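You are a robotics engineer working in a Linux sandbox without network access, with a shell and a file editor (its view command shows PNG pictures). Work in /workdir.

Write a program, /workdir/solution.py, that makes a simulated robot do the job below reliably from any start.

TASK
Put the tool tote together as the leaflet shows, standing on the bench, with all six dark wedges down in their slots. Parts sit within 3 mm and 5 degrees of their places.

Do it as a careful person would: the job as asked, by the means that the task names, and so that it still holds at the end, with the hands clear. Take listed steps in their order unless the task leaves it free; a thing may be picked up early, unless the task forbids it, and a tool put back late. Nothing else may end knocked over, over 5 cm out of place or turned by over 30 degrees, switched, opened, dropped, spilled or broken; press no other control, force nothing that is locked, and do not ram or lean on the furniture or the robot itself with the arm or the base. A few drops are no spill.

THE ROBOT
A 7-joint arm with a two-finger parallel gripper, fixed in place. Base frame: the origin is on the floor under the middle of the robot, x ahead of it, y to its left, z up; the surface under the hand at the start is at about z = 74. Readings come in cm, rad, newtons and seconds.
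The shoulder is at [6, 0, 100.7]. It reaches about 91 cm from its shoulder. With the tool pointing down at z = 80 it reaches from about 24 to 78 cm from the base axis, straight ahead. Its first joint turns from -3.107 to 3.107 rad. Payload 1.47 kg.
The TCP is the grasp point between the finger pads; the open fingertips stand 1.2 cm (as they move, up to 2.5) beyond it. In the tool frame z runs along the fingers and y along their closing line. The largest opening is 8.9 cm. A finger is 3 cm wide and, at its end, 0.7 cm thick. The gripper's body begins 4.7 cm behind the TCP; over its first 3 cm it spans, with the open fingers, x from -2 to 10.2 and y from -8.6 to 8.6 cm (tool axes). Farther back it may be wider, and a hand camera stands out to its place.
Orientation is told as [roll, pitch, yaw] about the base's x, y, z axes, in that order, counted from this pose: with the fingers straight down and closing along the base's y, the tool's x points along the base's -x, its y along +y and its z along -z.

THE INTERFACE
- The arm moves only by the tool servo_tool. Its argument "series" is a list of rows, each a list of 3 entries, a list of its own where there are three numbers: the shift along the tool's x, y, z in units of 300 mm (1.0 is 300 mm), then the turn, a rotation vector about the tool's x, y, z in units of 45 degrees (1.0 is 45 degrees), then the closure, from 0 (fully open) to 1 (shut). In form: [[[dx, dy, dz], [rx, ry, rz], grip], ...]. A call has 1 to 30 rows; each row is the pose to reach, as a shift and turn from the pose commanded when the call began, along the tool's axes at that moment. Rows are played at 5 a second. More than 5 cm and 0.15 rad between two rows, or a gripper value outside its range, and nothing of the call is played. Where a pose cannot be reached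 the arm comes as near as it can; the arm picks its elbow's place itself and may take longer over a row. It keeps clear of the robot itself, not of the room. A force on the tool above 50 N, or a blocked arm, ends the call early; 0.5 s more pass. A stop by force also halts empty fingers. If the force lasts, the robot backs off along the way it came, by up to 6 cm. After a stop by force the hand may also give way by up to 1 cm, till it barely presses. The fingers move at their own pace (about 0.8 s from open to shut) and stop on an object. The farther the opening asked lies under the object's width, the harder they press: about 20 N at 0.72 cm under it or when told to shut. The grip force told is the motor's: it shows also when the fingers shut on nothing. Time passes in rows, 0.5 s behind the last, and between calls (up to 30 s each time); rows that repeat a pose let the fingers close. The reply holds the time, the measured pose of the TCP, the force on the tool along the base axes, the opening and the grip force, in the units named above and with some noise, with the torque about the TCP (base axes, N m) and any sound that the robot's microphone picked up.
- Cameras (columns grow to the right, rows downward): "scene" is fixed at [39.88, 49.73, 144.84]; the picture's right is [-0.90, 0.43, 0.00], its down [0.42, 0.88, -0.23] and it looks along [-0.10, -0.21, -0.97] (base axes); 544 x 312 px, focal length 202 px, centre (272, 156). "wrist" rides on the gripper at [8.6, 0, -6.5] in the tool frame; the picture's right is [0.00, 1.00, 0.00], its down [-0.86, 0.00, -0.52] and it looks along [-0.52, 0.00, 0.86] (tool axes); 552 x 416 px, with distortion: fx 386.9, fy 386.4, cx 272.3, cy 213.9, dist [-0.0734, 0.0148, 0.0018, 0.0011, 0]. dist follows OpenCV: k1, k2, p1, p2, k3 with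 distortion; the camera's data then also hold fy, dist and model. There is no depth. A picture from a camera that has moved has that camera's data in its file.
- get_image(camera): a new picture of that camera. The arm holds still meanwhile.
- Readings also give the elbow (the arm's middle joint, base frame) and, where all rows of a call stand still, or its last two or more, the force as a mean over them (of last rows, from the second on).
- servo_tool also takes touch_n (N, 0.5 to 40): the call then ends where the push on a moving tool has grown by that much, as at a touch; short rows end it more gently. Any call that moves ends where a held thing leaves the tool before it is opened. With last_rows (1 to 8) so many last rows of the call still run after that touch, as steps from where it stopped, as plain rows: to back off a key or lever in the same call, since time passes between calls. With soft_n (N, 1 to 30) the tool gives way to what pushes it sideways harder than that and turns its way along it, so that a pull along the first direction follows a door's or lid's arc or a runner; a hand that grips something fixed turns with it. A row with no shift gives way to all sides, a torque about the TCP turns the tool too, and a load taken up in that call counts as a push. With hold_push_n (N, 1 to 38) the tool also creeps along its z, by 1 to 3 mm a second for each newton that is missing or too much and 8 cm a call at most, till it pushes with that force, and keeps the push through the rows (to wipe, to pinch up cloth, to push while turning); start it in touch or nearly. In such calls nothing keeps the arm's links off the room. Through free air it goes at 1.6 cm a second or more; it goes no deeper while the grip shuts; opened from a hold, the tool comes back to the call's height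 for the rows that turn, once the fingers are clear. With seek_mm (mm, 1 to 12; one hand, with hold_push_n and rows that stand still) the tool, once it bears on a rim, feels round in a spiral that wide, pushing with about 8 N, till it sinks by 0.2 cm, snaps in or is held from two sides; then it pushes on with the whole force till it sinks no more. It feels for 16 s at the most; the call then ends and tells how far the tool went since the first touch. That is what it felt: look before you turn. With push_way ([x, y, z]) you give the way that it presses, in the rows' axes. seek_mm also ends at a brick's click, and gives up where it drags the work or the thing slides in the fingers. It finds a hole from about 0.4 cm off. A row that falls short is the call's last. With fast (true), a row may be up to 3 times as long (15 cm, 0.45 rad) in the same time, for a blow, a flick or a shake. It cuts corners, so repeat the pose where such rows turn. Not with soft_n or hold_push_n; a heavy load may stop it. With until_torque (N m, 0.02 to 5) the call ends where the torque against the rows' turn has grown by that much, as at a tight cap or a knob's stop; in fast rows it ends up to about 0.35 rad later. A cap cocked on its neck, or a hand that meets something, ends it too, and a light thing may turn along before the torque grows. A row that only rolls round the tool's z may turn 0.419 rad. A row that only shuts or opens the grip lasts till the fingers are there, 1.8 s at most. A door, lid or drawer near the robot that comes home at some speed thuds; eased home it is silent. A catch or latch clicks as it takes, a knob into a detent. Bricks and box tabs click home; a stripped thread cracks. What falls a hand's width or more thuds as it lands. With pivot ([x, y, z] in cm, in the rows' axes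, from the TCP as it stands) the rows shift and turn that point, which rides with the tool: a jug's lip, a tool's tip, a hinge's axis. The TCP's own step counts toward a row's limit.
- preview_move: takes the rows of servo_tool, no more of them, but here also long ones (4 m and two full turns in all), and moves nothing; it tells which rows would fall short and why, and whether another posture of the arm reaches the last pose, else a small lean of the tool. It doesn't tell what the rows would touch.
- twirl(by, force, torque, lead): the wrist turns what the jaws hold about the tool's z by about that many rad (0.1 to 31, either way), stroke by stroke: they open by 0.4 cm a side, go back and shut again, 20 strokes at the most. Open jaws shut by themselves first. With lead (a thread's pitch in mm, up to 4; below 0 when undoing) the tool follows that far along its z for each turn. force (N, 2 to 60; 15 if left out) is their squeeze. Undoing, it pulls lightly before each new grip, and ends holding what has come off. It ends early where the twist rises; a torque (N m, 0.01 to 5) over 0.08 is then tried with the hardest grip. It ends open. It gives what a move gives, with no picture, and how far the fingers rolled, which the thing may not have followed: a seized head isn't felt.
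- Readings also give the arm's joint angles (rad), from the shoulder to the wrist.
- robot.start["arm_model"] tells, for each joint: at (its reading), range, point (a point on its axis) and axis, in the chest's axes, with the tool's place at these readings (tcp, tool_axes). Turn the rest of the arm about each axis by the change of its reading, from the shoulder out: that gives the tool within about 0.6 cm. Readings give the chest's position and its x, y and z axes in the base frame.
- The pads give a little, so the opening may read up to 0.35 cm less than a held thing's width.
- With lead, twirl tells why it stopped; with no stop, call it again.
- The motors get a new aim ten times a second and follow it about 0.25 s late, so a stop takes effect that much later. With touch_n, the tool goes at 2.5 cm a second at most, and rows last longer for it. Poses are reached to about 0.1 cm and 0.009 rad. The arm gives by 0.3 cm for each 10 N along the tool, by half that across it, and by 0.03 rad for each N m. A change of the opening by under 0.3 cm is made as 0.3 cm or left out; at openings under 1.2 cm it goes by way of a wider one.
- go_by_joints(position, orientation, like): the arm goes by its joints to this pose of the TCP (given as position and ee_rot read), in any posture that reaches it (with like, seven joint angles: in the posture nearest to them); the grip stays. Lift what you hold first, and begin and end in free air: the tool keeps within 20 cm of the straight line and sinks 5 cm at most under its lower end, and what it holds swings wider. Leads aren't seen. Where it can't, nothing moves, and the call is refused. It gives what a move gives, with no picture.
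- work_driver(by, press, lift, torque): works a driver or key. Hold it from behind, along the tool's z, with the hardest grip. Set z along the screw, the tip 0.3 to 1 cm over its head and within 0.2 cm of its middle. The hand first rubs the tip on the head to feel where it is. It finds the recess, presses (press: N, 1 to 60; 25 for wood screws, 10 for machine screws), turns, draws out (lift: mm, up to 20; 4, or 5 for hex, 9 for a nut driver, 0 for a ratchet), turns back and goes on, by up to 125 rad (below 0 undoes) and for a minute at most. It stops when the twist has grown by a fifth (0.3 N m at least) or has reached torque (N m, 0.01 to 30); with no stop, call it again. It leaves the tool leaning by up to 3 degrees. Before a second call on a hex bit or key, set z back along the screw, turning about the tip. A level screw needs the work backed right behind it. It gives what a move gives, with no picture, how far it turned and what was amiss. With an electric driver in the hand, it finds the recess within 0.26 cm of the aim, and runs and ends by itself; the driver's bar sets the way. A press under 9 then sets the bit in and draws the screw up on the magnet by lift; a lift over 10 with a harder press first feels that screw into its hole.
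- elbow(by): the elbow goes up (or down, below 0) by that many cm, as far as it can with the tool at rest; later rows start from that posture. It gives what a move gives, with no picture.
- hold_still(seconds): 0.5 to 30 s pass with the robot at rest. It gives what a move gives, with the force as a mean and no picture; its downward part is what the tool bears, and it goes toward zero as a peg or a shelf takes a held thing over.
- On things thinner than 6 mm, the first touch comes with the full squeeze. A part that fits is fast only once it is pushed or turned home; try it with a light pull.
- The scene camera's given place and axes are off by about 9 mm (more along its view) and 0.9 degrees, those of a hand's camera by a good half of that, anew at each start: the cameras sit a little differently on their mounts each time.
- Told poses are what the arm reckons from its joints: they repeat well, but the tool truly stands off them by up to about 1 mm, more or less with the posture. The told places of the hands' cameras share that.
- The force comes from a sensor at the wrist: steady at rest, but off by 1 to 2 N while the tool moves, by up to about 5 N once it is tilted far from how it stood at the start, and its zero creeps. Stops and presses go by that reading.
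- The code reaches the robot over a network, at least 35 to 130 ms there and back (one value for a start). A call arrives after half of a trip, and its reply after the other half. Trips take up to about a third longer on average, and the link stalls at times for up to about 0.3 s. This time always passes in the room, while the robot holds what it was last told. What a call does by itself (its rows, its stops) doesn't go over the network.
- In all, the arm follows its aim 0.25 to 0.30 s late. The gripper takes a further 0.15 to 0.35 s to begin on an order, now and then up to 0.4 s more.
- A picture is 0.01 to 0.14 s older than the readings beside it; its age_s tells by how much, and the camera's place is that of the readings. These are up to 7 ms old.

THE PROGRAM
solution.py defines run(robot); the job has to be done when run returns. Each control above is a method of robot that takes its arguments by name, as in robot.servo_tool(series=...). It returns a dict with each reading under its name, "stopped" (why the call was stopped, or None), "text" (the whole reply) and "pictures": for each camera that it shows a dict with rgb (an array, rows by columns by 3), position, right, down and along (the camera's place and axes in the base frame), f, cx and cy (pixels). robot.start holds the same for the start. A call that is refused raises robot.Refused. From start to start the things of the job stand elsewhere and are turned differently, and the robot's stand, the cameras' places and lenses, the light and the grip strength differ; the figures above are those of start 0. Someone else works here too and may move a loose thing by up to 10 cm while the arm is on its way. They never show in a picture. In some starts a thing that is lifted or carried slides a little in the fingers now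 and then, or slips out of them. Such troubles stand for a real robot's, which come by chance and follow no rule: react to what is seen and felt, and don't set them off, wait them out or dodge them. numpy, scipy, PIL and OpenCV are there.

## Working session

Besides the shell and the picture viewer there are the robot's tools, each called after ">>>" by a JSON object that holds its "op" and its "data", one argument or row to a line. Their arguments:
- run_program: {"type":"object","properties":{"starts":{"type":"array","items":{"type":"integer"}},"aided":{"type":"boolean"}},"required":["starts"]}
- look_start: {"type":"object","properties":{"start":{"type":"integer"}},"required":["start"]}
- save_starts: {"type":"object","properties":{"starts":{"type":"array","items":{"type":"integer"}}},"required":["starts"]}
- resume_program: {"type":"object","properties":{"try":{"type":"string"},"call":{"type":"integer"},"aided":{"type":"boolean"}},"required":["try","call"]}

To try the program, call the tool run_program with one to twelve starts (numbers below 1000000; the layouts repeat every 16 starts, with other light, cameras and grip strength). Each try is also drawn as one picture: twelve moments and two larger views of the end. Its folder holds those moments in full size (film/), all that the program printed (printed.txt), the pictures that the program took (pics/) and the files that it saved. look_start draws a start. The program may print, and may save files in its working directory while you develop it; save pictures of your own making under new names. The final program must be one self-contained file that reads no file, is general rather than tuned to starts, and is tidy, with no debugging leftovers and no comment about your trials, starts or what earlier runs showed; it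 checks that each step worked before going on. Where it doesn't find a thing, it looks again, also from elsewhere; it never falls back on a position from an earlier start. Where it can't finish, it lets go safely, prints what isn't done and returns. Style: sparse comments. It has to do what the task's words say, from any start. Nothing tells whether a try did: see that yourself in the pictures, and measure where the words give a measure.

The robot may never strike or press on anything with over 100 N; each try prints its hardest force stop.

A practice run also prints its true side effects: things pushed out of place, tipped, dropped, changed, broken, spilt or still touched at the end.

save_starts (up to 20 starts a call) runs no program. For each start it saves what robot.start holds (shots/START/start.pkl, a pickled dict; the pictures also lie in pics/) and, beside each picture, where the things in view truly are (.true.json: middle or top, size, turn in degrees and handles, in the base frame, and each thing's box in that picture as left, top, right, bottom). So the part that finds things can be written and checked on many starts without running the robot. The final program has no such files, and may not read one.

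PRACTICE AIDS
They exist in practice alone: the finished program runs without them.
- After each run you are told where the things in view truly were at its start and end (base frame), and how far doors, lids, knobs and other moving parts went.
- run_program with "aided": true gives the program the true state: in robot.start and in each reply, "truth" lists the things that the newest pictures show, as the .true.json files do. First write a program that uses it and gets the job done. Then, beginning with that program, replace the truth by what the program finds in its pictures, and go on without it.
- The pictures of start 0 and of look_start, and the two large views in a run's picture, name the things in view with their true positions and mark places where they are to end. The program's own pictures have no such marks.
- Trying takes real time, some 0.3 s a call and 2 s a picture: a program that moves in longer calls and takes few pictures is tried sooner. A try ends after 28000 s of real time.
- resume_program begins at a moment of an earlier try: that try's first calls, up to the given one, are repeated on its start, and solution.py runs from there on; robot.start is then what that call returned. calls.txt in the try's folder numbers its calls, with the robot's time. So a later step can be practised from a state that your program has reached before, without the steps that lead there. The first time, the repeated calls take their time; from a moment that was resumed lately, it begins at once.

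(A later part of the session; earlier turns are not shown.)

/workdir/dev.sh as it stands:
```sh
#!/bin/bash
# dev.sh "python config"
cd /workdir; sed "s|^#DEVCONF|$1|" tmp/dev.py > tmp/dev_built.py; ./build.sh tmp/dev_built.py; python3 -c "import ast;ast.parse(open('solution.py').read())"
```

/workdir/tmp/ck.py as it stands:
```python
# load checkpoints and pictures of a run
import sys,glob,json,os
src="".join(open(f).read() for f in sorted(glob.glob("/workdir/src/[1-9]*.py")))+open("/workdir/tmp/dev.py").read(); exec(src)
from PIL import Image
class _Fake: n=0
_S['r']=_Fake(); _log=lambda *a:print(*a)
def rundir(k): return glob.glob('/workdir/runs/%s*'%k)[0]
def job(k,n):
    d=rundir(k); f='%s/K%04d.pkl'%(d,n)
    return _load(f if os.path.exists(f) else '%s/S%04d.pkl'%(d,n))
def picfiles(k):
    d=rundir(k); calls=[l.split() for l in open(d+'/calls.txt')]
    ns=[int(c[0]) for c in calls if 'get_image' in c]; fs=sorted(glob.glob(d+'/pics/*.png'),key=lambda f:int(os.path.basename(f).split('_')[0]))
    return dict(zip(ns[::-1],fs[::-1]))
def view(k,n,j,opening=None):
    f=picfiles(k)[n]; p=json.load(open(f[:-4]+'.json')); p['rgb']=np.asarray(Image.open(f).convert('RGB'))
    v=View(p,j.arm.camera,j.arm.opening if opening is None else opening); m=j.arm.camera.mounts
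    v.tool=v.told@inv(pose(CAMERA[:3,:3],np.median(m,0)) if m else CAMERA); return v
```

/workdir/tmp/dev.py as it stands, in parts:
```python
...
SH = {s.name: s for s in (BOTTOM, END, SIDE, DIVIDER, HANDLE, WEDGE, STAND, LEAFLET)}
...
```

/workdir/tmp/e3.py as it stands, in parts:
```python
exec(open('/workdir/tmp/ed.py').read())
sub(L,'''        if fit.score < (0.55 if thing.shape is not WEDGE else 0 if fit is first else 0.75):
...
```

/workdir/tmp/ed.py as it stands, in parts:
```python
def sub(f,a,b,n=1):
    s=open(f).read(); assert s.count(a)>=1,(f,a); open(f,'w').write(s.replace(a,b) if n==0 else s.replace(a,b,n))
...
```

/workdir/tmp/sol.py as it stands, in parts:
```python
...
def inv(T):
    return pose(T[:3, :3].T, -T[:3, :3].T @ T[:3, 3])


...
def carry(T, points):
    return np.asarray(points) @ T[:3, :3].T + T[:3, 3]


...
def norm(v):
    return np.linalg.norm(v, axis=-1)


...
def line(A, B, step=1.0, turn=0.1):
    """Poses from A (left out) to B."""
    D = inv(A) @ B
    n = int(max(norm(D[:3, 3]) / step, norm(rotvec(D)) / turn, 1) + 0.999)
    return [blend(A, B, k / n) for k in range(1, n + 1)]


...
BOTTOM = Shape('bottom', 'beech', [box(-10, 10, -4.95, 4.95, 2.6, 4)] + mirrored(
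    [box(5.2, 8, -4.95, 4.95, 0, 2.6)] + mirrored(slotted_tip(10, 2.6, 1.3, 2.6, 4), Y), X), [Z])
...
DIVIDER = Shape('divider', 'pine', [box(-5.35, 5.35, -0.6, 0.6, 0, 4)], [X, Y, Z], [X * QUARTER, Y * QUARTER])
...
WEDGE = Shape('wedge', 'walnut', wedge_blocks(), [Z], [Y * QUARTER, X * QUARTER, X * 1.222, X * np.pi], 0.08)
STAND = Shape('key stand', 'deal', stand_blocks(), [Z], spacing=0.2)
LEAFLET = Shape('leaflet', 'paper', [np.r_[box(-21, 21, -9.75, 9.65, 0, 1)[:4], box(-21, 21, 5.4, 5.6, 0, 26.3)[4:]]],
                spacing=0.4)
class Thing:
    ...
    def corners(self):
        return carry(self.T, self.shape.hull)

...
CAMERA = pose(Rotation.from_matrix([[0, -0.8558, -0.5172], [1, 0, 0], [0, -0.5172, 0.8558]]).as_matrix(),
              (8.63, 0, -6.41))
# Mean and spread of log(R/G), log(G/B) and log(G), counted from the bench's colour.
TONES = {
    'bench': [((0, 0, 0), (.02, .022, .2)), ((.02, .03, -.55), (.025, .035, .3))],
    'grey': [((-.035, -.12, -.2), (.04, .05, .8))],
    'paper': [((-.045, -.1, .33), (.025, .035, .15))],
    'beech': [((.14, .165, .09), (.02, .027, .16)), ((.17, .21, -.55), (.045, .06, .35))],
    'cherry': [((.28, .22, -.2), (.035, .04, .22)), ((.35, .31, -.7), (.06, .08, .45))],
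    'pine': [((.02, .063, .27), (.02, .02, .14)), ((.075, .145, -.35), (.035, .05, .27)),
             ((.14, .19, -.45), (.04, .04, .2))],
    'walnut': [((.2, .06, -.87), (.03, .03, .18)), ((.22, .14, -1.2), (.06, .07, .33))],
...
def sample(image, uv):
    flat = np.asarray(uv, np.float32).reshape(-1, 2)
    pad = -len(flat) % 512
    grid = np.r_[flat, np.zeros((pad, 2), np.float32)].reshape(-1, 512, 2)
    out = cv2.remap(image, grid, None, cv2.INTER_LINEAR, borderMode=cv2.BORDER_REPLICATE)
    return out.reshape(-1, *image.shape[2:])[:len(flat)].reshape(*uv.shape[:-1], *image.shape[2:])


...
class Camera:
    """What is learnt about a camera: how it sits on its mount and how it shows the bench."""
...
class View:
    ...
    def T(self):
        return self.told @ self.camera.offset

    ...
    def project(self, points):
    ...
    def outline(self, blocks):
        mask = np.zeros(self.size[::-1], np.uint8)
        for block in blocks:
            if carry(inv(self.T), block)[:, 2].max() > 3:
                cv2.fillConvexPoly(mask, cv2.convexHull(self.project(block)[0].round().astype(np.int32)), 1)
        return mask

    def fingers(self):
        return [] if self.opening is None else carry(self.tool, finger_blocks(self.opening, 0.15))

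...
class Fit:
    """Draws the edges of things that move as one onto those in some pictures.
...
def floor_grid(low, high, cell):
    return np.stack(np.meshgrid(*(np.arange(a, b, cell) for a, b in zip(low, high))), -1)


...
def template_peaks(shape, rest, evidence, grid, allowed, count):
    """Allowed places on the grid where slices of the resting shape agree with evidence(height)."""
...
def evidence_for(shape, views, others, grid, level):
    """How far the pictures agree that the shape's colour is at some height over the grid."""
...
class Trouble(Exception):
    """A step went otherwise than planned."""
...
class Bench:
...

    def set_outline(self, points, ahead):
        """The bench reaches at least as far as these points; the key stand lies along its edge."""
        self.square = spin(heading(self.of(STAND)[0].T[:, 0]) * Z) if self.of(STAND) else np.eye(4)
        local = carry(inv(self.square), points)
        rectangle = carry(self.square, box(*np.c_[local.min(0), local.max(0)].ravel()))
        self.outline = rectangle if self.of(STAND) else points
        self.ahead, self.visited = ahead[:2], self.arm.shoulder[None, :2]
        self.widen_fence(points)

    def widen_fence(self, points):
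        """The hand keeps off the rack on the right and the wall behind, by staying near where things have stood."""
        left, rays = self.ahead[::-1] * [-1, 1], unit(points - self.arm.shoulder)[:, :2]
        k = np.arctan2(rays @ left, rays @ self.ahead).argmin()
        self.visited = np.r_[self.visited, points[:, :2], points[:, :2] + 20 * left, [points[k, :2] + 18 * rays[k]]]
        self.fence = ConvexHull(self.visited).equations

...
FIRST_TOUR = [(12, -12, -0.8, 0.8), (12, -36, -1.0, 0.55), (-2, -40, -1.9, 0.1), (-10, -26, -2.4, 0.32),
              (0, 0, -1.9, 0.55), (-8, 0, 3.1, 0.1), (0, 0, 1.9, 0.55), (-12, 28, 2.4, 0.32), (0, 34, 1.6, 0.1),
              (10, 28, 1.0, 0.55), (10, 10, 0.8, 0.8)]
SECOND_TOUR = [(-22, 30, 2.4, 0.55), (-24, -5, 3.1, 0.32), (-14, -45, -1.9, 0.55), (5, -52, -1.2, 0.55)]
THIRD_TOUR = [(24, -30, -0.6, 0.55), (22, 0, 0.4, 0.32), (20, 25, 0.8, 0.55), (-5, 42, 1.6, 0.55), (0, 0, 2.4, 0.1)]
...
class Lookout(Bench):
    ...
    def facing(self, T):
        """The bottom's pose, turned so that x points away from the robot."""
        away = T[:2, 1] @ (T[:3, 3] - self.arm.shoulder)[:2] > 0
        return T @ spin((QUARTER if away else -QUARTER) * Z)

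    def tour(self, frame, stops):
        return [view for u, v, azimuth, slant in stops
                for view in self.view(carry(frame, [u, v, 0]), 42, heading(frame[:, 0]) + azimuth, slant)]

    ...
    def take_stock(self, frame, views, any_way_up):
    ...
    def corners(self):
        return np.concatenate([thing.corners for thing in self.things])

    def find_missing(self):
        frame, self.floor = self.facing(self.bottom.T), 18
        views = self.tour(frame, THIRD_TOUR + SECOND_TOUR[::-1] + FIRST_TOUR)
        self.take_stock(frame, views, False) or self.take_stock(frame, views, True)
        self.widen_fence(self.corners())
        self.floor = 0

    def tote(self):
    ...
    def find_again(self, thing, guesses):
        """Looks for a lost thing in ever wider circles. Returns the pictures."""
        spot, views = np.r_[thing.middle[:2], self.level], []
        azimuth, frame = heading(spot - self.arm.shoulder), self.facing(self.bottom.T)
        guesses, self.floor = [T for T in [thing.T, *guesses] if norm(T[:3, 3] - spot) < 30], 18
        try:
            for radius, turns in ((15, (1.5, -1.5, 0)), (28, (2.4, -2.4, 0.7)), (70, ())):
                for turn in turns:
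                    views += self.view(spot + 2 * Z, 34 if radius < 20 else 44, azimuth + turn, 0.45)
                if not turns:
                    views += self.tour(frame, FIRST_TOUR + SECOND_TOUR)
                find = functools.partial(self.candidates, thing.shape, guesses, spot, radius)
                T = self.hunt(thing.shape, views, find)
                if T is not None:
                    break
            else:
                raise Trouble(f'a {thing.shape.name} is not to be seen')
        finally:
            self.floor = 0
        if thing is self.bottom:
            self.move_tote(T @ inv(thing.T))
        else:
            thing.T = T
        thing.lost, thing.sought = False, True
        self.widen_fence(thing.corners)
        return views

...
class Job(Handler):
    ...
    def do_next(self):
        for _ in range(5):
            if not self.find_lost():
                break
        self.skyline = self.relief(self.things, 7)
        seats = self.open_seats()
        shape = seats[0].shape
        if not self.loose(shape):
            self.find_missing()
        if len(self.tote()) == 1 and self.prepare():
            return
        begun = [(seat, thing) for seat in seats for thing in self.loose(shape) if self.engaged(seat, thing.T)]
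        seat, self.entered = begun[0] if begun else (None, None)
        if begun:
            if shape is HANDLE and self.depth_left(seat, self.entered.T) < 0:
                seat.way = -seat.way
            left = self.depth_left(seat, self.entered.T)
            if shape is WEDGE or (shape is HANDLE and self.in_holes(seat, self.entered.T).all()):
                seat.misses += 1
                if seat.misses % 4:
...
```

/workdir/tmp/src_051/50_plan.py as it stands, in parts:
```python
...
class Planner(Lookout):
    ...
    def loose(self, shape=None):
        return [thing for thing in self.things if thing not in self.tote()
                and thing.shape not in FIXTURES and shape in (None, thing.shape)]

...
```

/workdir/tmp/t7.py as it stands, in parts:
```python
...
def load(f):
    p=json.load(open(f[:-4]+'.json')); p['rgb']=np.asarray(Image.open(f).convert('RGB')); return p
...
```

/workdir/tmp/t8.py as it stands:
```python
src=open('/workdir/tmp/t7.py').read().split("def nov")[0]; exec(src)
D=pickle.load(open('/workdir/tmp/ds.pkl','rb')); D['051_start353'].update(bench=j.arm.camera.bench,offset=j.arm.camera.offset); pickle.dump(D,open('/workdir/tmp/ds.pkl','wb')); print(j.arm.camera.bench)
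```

```bash
cd /workdir; cat > tmp/dsl.py <<'EOF'
exec(open('/workdir/tmp/ck.py').read())
D=pickle.load(open('/workdir/tmp/ds.pkl','rb'))
def scene(k,most=11):
    d=D[k]; cam=Camera(); cam.bench,cam.offset=d['bench'],d['offset']; views=[]
    for f in d['files'][:most]:
        p=json.load(open(f[:-4]+'.json')); p['rgb']=np.asarray(Image.open(f).convert('RGB'))
        v=View(p,cam,8.88); v.tool=v.told@inv(CAMERA); views.append(v)
    return [Thing(SH[n],T) for n,T in d['things']],views
def rel(v):
    colour=v.colour-v.camera.bench
    plain=(np.abs(colour)<[0.025,0.03,0.7]).all(2)
    if plain.mean()>0.1: colour[...,2]-=np.clip(np.percentile(colour[plain,2],60),-0.3,0.3)
    return colour
EOF
cat > tmp/t9.py <<'EOF'
exec(open('/workdir/tmp/dsl.py').read())
out={'pine':[], 'bench':[], 'deal':[], 'beech':[]}; dice=np.random.default_rng(0)
for ki,k in enumerate(D):
    things,views=scene(k)
    bottom=[t for t in things if t.shape is BOTTOM][0]
    for v in views:
        c=rel(v); cover=v.outline(v.fingers())
        outl={id(t):v.outline(carry(t.T,t.shape.blocks)) for t in things}
        for t in things:
            if t.shape.tone in out:
                top=t.shape.hull[:,2].max()
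                pts=np.array([[x,1.2*(t.shape is STAND),top] for x in (-3,0,3)]); uv,ok=v.project(carry(t.T,pts))
                oth=cv2.dilate(np.max([cover]+[outl[id(o)] for o in things if o is not t],0),np.ones((7,7)))
                ok&=sample(oth,uv)==0
                if ok.all(): out[t.shape.tone].append([ki,*np.median(sample(c,uv),0),*np.median(sample(v.image,uv),0)])
        oth=cv2.dilate(np.max([cover]+list(outl.values()),0),np.ones((9,9)))
        pts=np.array([t.middle for t in things if t.shape is not LEAFLET]); a,b=dice.choice(pts,60),dice.choice(pts,60); P=a+(b-a)*dice.random((60,1))**2; P[:,2]=D[k]['level']
        uv,ok=v.project(P); ok&=sample(oth,uv)==0
        if ok.any():
            for cc,im in zip(sample(c,uv[ok]),sample(v.image,uv[ok])): out['bench'].append([ki,*cc,*im])
pickle.dump({k:np.array(v) for k,v in out.items()},open('/workdir/tmp/t9.pkl','wb'))
EOF
export OMP_NUM_THREADS=1; time python3 tmp/t9.py 2>&1 | tail -n 5
cat > tmp/t10b.py <<'EOF'
import pickle,numpy as np,cv2
o=pickle.load(open('/workdir/tmp/t9.pkl','rb')); D=list(pickle.load(open('/workdir/tmp/ds.pkl','rb')))
W=640; im=np.full((W,2*W,3),255,np.uint8)
for a,(i,j) in enumerate(((1,3),(2,3))):
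    P=lambda x,y:(int(a*W+(x+0.15)/0.4*W),int(W-(y+0.3)/0.9*W))
    for x in np.arange(-.1,.26,.05): cv2.line(im,P(x,-.3),P(x,.6),(225,)*3); cv2.putText(im,'%.2f'%x,P(x,-.29),0,.4,(0,0,0))
    for y in np.arange(-.2,.6,.1): cv2.line(im,P(-.15,y),P(.25,y),(225,)*3); cv2.putText(im,'%.1f'%y,P(-.15,y),0,.4,(0,0,0))
    for n,c in (('bench',(150,150,150)),('deal',(0,180,0)),('beech',(0,140,255)),('pine',(255,0,0))):
        for r in o[n]: cv2.circle(im,P(r[i],r[j]),1 if n!='pine' or r[0]!=len(D)-1 else 3,c if not(n=='pine' and r[0]==len(D)-1) else (0,0,255),-1)
cv2.imwrite('/workdir/tmp/v.png',im)
p=o['pine']; bad=p[(p[:,1]<-0.03)]
print(len(p),len(bad),[(D[int(k)],int((bad[:,0]==k).sum()),int((p[:,0]==k).sum())) for k in np.unique(bad[:,0])])
EOF
python3 tmp/t10b.py
```

```text
1267 174 [('028_start234', 7, 10), ('028_start235', 9, 15), ('028_start236', 2, 12), ('028_start238', 1, 16), ('028_start239', 5, 11), ('028_start242', 1, 9), ('028_start245', 1, 15), ('029_start238', 2, 16), ('029_start248', 3, 9), ('029_start251', 4, 14), ('029_start253', 3, 12), ('029_start255', 4, 11), ('030_start256', 4, 14), ('030_start261', 1, 11), ('030_start262', 7, 11), ('030_start266', 7, 7), ('031_start268', 1, 12), ('031_start269', 1, 14), ('031_start273', 1, 10), ('031_start275', 1, 12), ('031_start277', 2, 12), ('031_start278', 9, 11), ('031_start279', 5, 13), ('040_start284', 3, 12), ('040_start288', 16, 16), ('040_start290', 2, 11), ('041_start292', 1, 9), ('041_start293', 1, 13), ('041_start296', 2, 12), ('041_start299', 3, 13), ('045_start305', 7, 13), ('045_start307', 6, 12), ('045_start308', 3, 8), ('048_start327', 5, 11), ('048_start330', 1, 10), ('048_start331', 2, 15), ('048_start332', 6, 11), ('050_start336', 1, 16), ('050_start337', 6, 14), ('050_start338', 2, 8), ('050_start339',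 11, 11), ('050_start341', 1, 12), ('050_start342', 1, 12), ('050_start346', 1, 11), ('050_start347', 8, 15), ('051_start353', 4, 13)]
real	0m42.041s
user	0m39.271s
sys	0m0.653s
```

View /workdir/tmp/v.png

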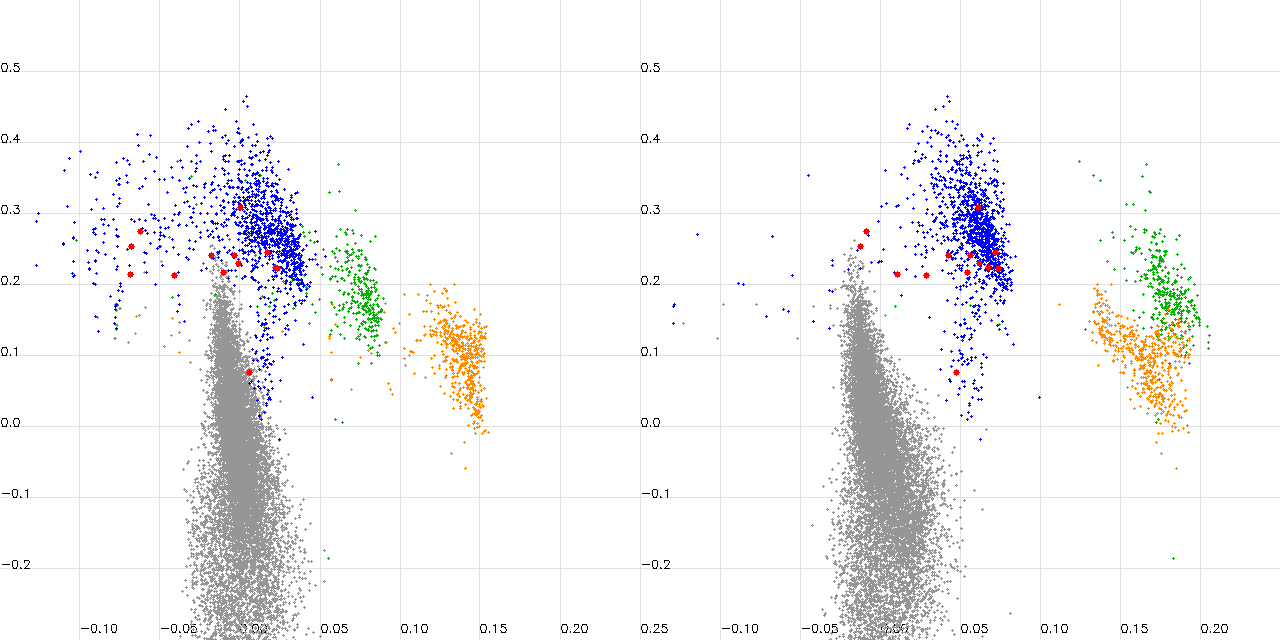

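```bash
cd /workdir; cat > tmp/t11b.py <<'EOF'
exec(open('/workdir/tmp/dsl.py').read())
base=list(TONES['pine'])
VAR=[[],[((-.06,.025,.29),(.03,.03,.08))],[((-.06,.025,.29),(.035,.04,.12))]]
part=int(sys.argv[1]); res={}
for k in list(D)[part::2]:
    things,views=scene(k); rows=[]
    bottom=[t for t in things if t.shape is BOTTOM][0]; spot=bottom.T[:3,3].copy()
    grid=floor_grid(spot[:2]-62,spot[:2]+62,0.4); allowed=norm(grid-spot[:2])<60
    st=[t for t in things if t.shape is STAND][0].T[:2]
    allowed&=(grid-st[:,3])@st[:,1]*np.sign(st[:,1]@st[:,3])>-10
    div=[t for t in things if t.shape is DIVIDER]; others=[t for t in things if t.shape not in (DIVIDER,WEDGE)]
    for var in VAR:
        TONES['pine']=base+var
        for v in views: v.shares=None
        ev=functools.lru_cache(None)(evidence_for(DIVIDER,views,others,grid,D[k]['level']))
        pk=template_peaks(DIVIDER,DIVIDER.rests[0],ev,grid,allowed,20)
        true=[max([m for m,P in pk if norm((P-t.T)[:2,3])<2],default=0) for t in div]
        false=max([m for m,P in pk if all(norm((P-t.T)[:2,3])>6 for t in div)],default=0)
        sc={n:min(Fit([t],views,things,spans=(3,2,2)).score for t in things if t.shape.name==n) for n in ('divider','handle bar','bottom','key stand','leaflet')}
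        rows.append([min(true),false,*sc.values()])
    res[k]=np.array(rows)
pickle.dump(res,open('/workdir/tmp/t11b_%d.pkl'%part,'wb'))
EOF
export OMP_NUM_THREADS=1; (timeout 570 python3 tmp/t11b.py 0 & timeout 570 python3 tmp/t11b.py 1; wait) 2>&1 | tail -n 5
cat > tmp/t12b.py <<'EOF'
import pickle,numpy as np
np.set_printoptions(precision=2,suppress=True,linewidth=200)
r={**pickle.load(open('/workdir/tmp/t11b_0.pkl','rb')),**pickle.load(open('/workdir/tmp/t11b_1.pkl','rb'))}
K=list(r); A=np.array([r[k] for k in K])
print('true false div bar bottom stand leaflet'); print(A.mean(0)); print(np.percentile(A,5,axis=0)); print(A.min(0)); print(A.max(0))
for i in np.argsort(A[:,0,0]-A[:,0,1])[:12]: print(K[i],A[i,:,:4].ravel())
print('worse'); 
for i in np.argsort((A[:,1,0]-A[:,1,1])-(A[:,0,0]-A[:,0,1]))[:5]: print(K[i],A[i,:,:4].ravel())
for i in np.argsort((A[:,1,2:]-A[:,0,2:]).min(1))[:5]: print(K[i],A[i,:,2:].ravel())
EOF
python3 tmp/t12b.py
```

```text
true false div bar bottom stand leaflet
[[0.54 0.34 0.81 0.92 0.9  0.9  0.48]
 [0.57 0.34 0.83 0.92 0.9  0.9  0.48]
 [0.57 0.34 0.83 0.92 0.9  0.9  0.48]]
[[0.42 0.25 0.7  0.87 0.85 0.84 0.14]
 [0.46 0.27 0.73 0.88 0.85 0.84 0.14]
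 [0.47 0.27 0.73 0.89 0.85 0.84 0.15]]
[[0.   0.22 0.5  0.82 0.8  0.67 0.1 ]
 [0.35 0.22 0.65 0.83 0.8  0.67 0.1 ]
 [0.37 0.22 0.65 0.84 0.8  0.67 0.1 ]]
[[0.66 0.43 0.91 0.95 0.93 0.96 0.9 ]
 [0.66 0.43 0.91 0.95 0.93 0.96 0.9 ]
 [0.66 0.43 0.91 0.95 0.93 0.96 0.9 ]]
051_start353 [0.   0.41 0.5  0.9  0.35 0.41 0.81 0.92 0.37 0.41 0.81 0.92]
050_start337 [0.36 0.38 0.83 0.94 0.38 0.38 0.83 0.94 0.38 0.38 0.83 0.94]
045_start305 [0.39 0.36 0.86 0.93 0.43 0.36 0.86 0.93 0.43 0.36 0.86 0.93]
048_start1096 [0.34 0.3  0.62 0.91 0.43 0.3  0.84 0.93 0.43 0.3  0.84 0.93]
029_start248 [0.41 0.34 0.73 0.93 0.48 0.34 0.81 0.93 0.49 0.34 0.81 0.93]
050_start346 [0.43 0.35 0.7  0.83 0.58 0.36 0.88 0.9  0.58 0.36 0.88 0.9 ]
031_start277 [0.43 0.34 0.86 0.93 0.46 0.34 0.87 0.94 0.46 0.34 0.87 0.94]
045_start308 [0.48 0.39 0.84 0.91 0.52 0.39 0.85 0.94 0.52 0.39 0.85 0.94]
050_start339 [0.52 0.41 0.72 0.89 0.54 0.41 0.73 0.89 0.53 0.41 0.73 0.89]
028_start239 [0.52 0.41 0.86 0.92 0.54 0.41 0.86 0.92 0.54 0.41 0.86 0.93]
030_start260 [0.52 0.4  0.75 0.91 0.52 0.4  0.86 0.93 0.52 0.4  0.86 0.93]
029_start253 [0.48 0.36 0.66 0.88 0.62 0.36 0.87 0.93 0.62 0.37 0.87 0.93]
worse
030_start266 [0.53 0.34 0.82 0.82 0.55 0.4  0.83 0.83 0.54 0.38 0.84 0.84]
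029_start250 [0.57 0.25 0.86 0.87 0.57 0.28 0.86 0.87 0.57 0.29 0.87 0.88]
040_start285 [0.65 0.37 0.87 0.94 0.64 0.37 0.87 0.94 0.64 0.37 0.87 0.94]
029_start254 [0.62 0.35 0.88 0.94 0.62 0.35 0.88 0.94 0.62 0.35 0.88 0.94]
031_start276 [0.55 0.39 0.86 0.94 0.54 0.39 0.86 0.94 0.54 0.39 0.86 0.94]
030_start266 [0.82 0.82 0.8  0.67 0.41 0.83 0.83 0.8  0.67 0.41 0.84 0.84 0.8  0.67 0.41]
051_start353 [0.5  0.9  0.82 0.85 0.27 0.81 0.92 0.82 0.85 0.27 0.81 0.92 0.82 0.84 0.27]
050_start337 [0.83 0.94 0.9  0.91 0.32 0.83 0.94 0.9  0.91 0.32 0.83 0.94 0.9  0.91 0.32]
028_start245 [0.89 0.94 0.92 0.96 0.66 0.89 0.94 0.92 0.96 0.66 0.89 0.94 0.92 0.96 0.66]
031_start278 [0.8  0.88 0.89 0.89 0.38 0.8  0.9  0.89 0.89 0.38 0.8  0.9  0.89 0.88 0.38]
```

```bash
cd /workdir; cat tmp/ed.py; grep -n "self.floor\|def loose" -A0 src/*.py; grep -n "def loose" -A4 src/50_plan.py
cat > tmp/e60.py <<'EOF'
exec(open('/workdir/tmp/ed.py').read())
sub(V,"""             ((.14, .19, -.45), (.04, .04, .2))],""","""             ((.14, .19, -.45), (.04, .04, .2)), ((-.06, .025, .29), (.03, .03, .08))],""")
sub(V,"""# Mean and spread of log(R/G), log(G/B) and log(G), counted from the bench's colour.
""","""# Mean and spread of log(R/G), log(G/B) and log(G), counted from the bench's colour: in light, shade and glare.
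""")
sub(B,'''    def set_outline(self, points, ahead):''','''    @contextlib.contextmanager
    def aloft(self, height):
        """Keeps the hand this high over the bench while things may stand where none is known."""
        self.floor = height
        try:
            yield
        finally:
            self.floor = 0

    def set_outline(self, points, ahead):''')
sub(L,'''        frame, self.floor = self.facing(self.bottom.T), 18
        views = self.tour(frame, THIRD_TOUR + SECOND_TOUR[::-1] + FIRST_TOUR)
        self.take_stock(frame, views, False) or self.take_stock(frame, views, True)
        self.widen_fence(self.corners())
        self.floor = 0
''','''        """Tours the bench again, from new places if that has been in vain before."""
        frame, stops = self.facing(self.bottom.T), np.array(THIRD_TOUR + SECOND_TOUR[::-1] + FIRST_TOUR)
        with self.aloft(18):
            views = self.tour(frame, stops + self.unrest * self.dice.normal(0, [3, 3, 0.6, 0.1], stops.shape))
            self.take_stock(frame, views, False) or self.take_stock(frame, views, True)
        self.widen_fence(self.corners())
''')
sub(L,'''        guesses, self.floor = [T for T in [thing.T, *guesses] if norm(T[:3, 3] - spot) < 30], 18
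        try:
''','''        guesses = [T for T in [thing.T, *guesses] if norm(T[:3, 3] - spot) < 30]
        with self.aloft(18):
''')
sub(L,'''        finally:
            self.floor = 0
''','')
sub(J,'''            self.find_missing()
''','''            self.find_missing()
            if not self.loose(shape):
                raise Trouble(f'a {shape.name} is not to be seen')
''')
EOF
python3 tmp/e60.py; diff -r tmp/src_051 src
```

```text
def sub(f,a,b,n=1):
    s=open(f).read(); assert s.count(a)>=1,(f,a); open(f,'w').write(s.replace(a,b) if n==0 else s.replace(a,b,n))
def between(f,a,b,new):
    s=open(f).read(); i=s.index(a); k=s.index(b,i) if b else len(s); open(f,'w').write(s[:i]+new+s[k:])
G,V,A,B,L,P,J,D='src/10_geom.py','src/20_vision.py','src/30_arm.py','src/40_bench.py','src/45_lookout.py','src/50_plan.py','src/60_job.py','tmp/dev.py'
src/40_bench.py:55:        self.things, self.level, self.floor = [], 74.0, 0.0
--
src/40_bench.py:189:                if all(self.room(T, opening, 1.3, self.floor) > 1.2 for T in across[::-1]):
--
src/40_bench.py:227:        if self.floor:
--
src/40_bench.py:257:            if self.room(T, FULL, 2, self.floor) > 1.5 and all(
--
src/45_lookout.py:108:        self.floor = 27
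--
src/45_lookout.py:131:        self.floor = 0
--
src/45_lookout.py:137:        frame, self.floor = self.facing(self.bottom.T), 18
--
src/45_lookout.py:141:        self.floor = 0
--
src/45_lookout.py:319:        guesses, self.floor = [T for T in [thing.T, *guesses] if norm(T[:3, 3] - spot) < 30], 18
--
src/45_lookout.py:333:            self.floor = 0
--
src/50_plan.py:104:    def loose(self, shape=None):
104:    def loose(self, shape=None):
105-        return [thing for thing in self.things if thing not in self.tote()
106-                and thing.shape not in FIXTURES and shape in (None, thing.shape)]
107-
108-    def open_seats(self, shape=None):
diff -r tmp/src_051/20_vision.py src/20_vision.py
6c6
< # Mean and spread of log(R/G), log(G/B) and log(G), counted from the bench's colour.
---
> # Mean and spread of log(R/G), log(G/B) and log(G), counted from the bench's colour: in light, shade and glare.
14c14
<              ((.14, .19, -.45), (.04, .04, .2))],
---
>              ((.14, .19, -.45), (.04, .04, .2)), ((-.06, .025, .29), (.03, .03, .08))],
diff -r tmp/src_051/40_bench.py src/40_bench.py
62a63,71
>     @contextlib.contextmanager
>     def aloft(self, height):
>         """Keeps the hand this high over the bench while things may stand where none is known."""
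>         self.floor = height
>         try:
>             yield
>         finally:
>             self.floor = 0
> 
diff -r tmp/src_051/45_lookout.py src/45_lookout.py
137,139c137,141
<         frame, self.floor = self.facing(self.bottom.T), 18
<         views = self.tour(frame, THIRD_TOUR + SECOND_TOUR[::-1] + FIRST_TOUR)
<         self.take_stock(frame, views, False) or self.take_stock(frame, views, True)
---
>         """Tours the bench again, from new places if that has been in vain before."""
>         frame, stops = self.facing(self.bottom.T), np.array(THIRD_TOUR + SECOND_TOUR[::-1] + FIRST_TOUR)
>         with self.aloft(18):
>             views = self.tour(frame, stops + self.unrest * self.dice.normal(0, [3, 3, 0.6, 0.1], stops.shape))
>             self.take_stock(frame, views, False) or self.take_stock(frame, views, True)
141d142
<         self.floor = 0
319,320c320,321
<         guesses, self.floor = [T for T in [thing.T, *guesses] if norm(T[:3, 3] - spot) < 30], 18
<         try:
---
>         guesses = [T for T in [thing.T, *guesses] if norm(T[:3, 3] - spot) < 30]
>         with self.aloft(18):
332,333d332
<         finally:
<             self.floor = 0
diff -r tmp/src_051/60_job.py src/60_job.py
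477a478,479
>             if not self.loose(shape):
>                 raise Trouble(f'a {shape.name} is not to be seen')
```

```bash
cd /workdir; ./dev.sh "MAX_TROUBLE=14"; awk 'length>120' tmp/sol.py; rm -rf tmp/src_052; cp -r src tmp/src_052; export OMP_NUM_THREADS=1; python3 tmp/t8.py
```

```text
[0.10976914 0.16537918 5.0869656 ]
```

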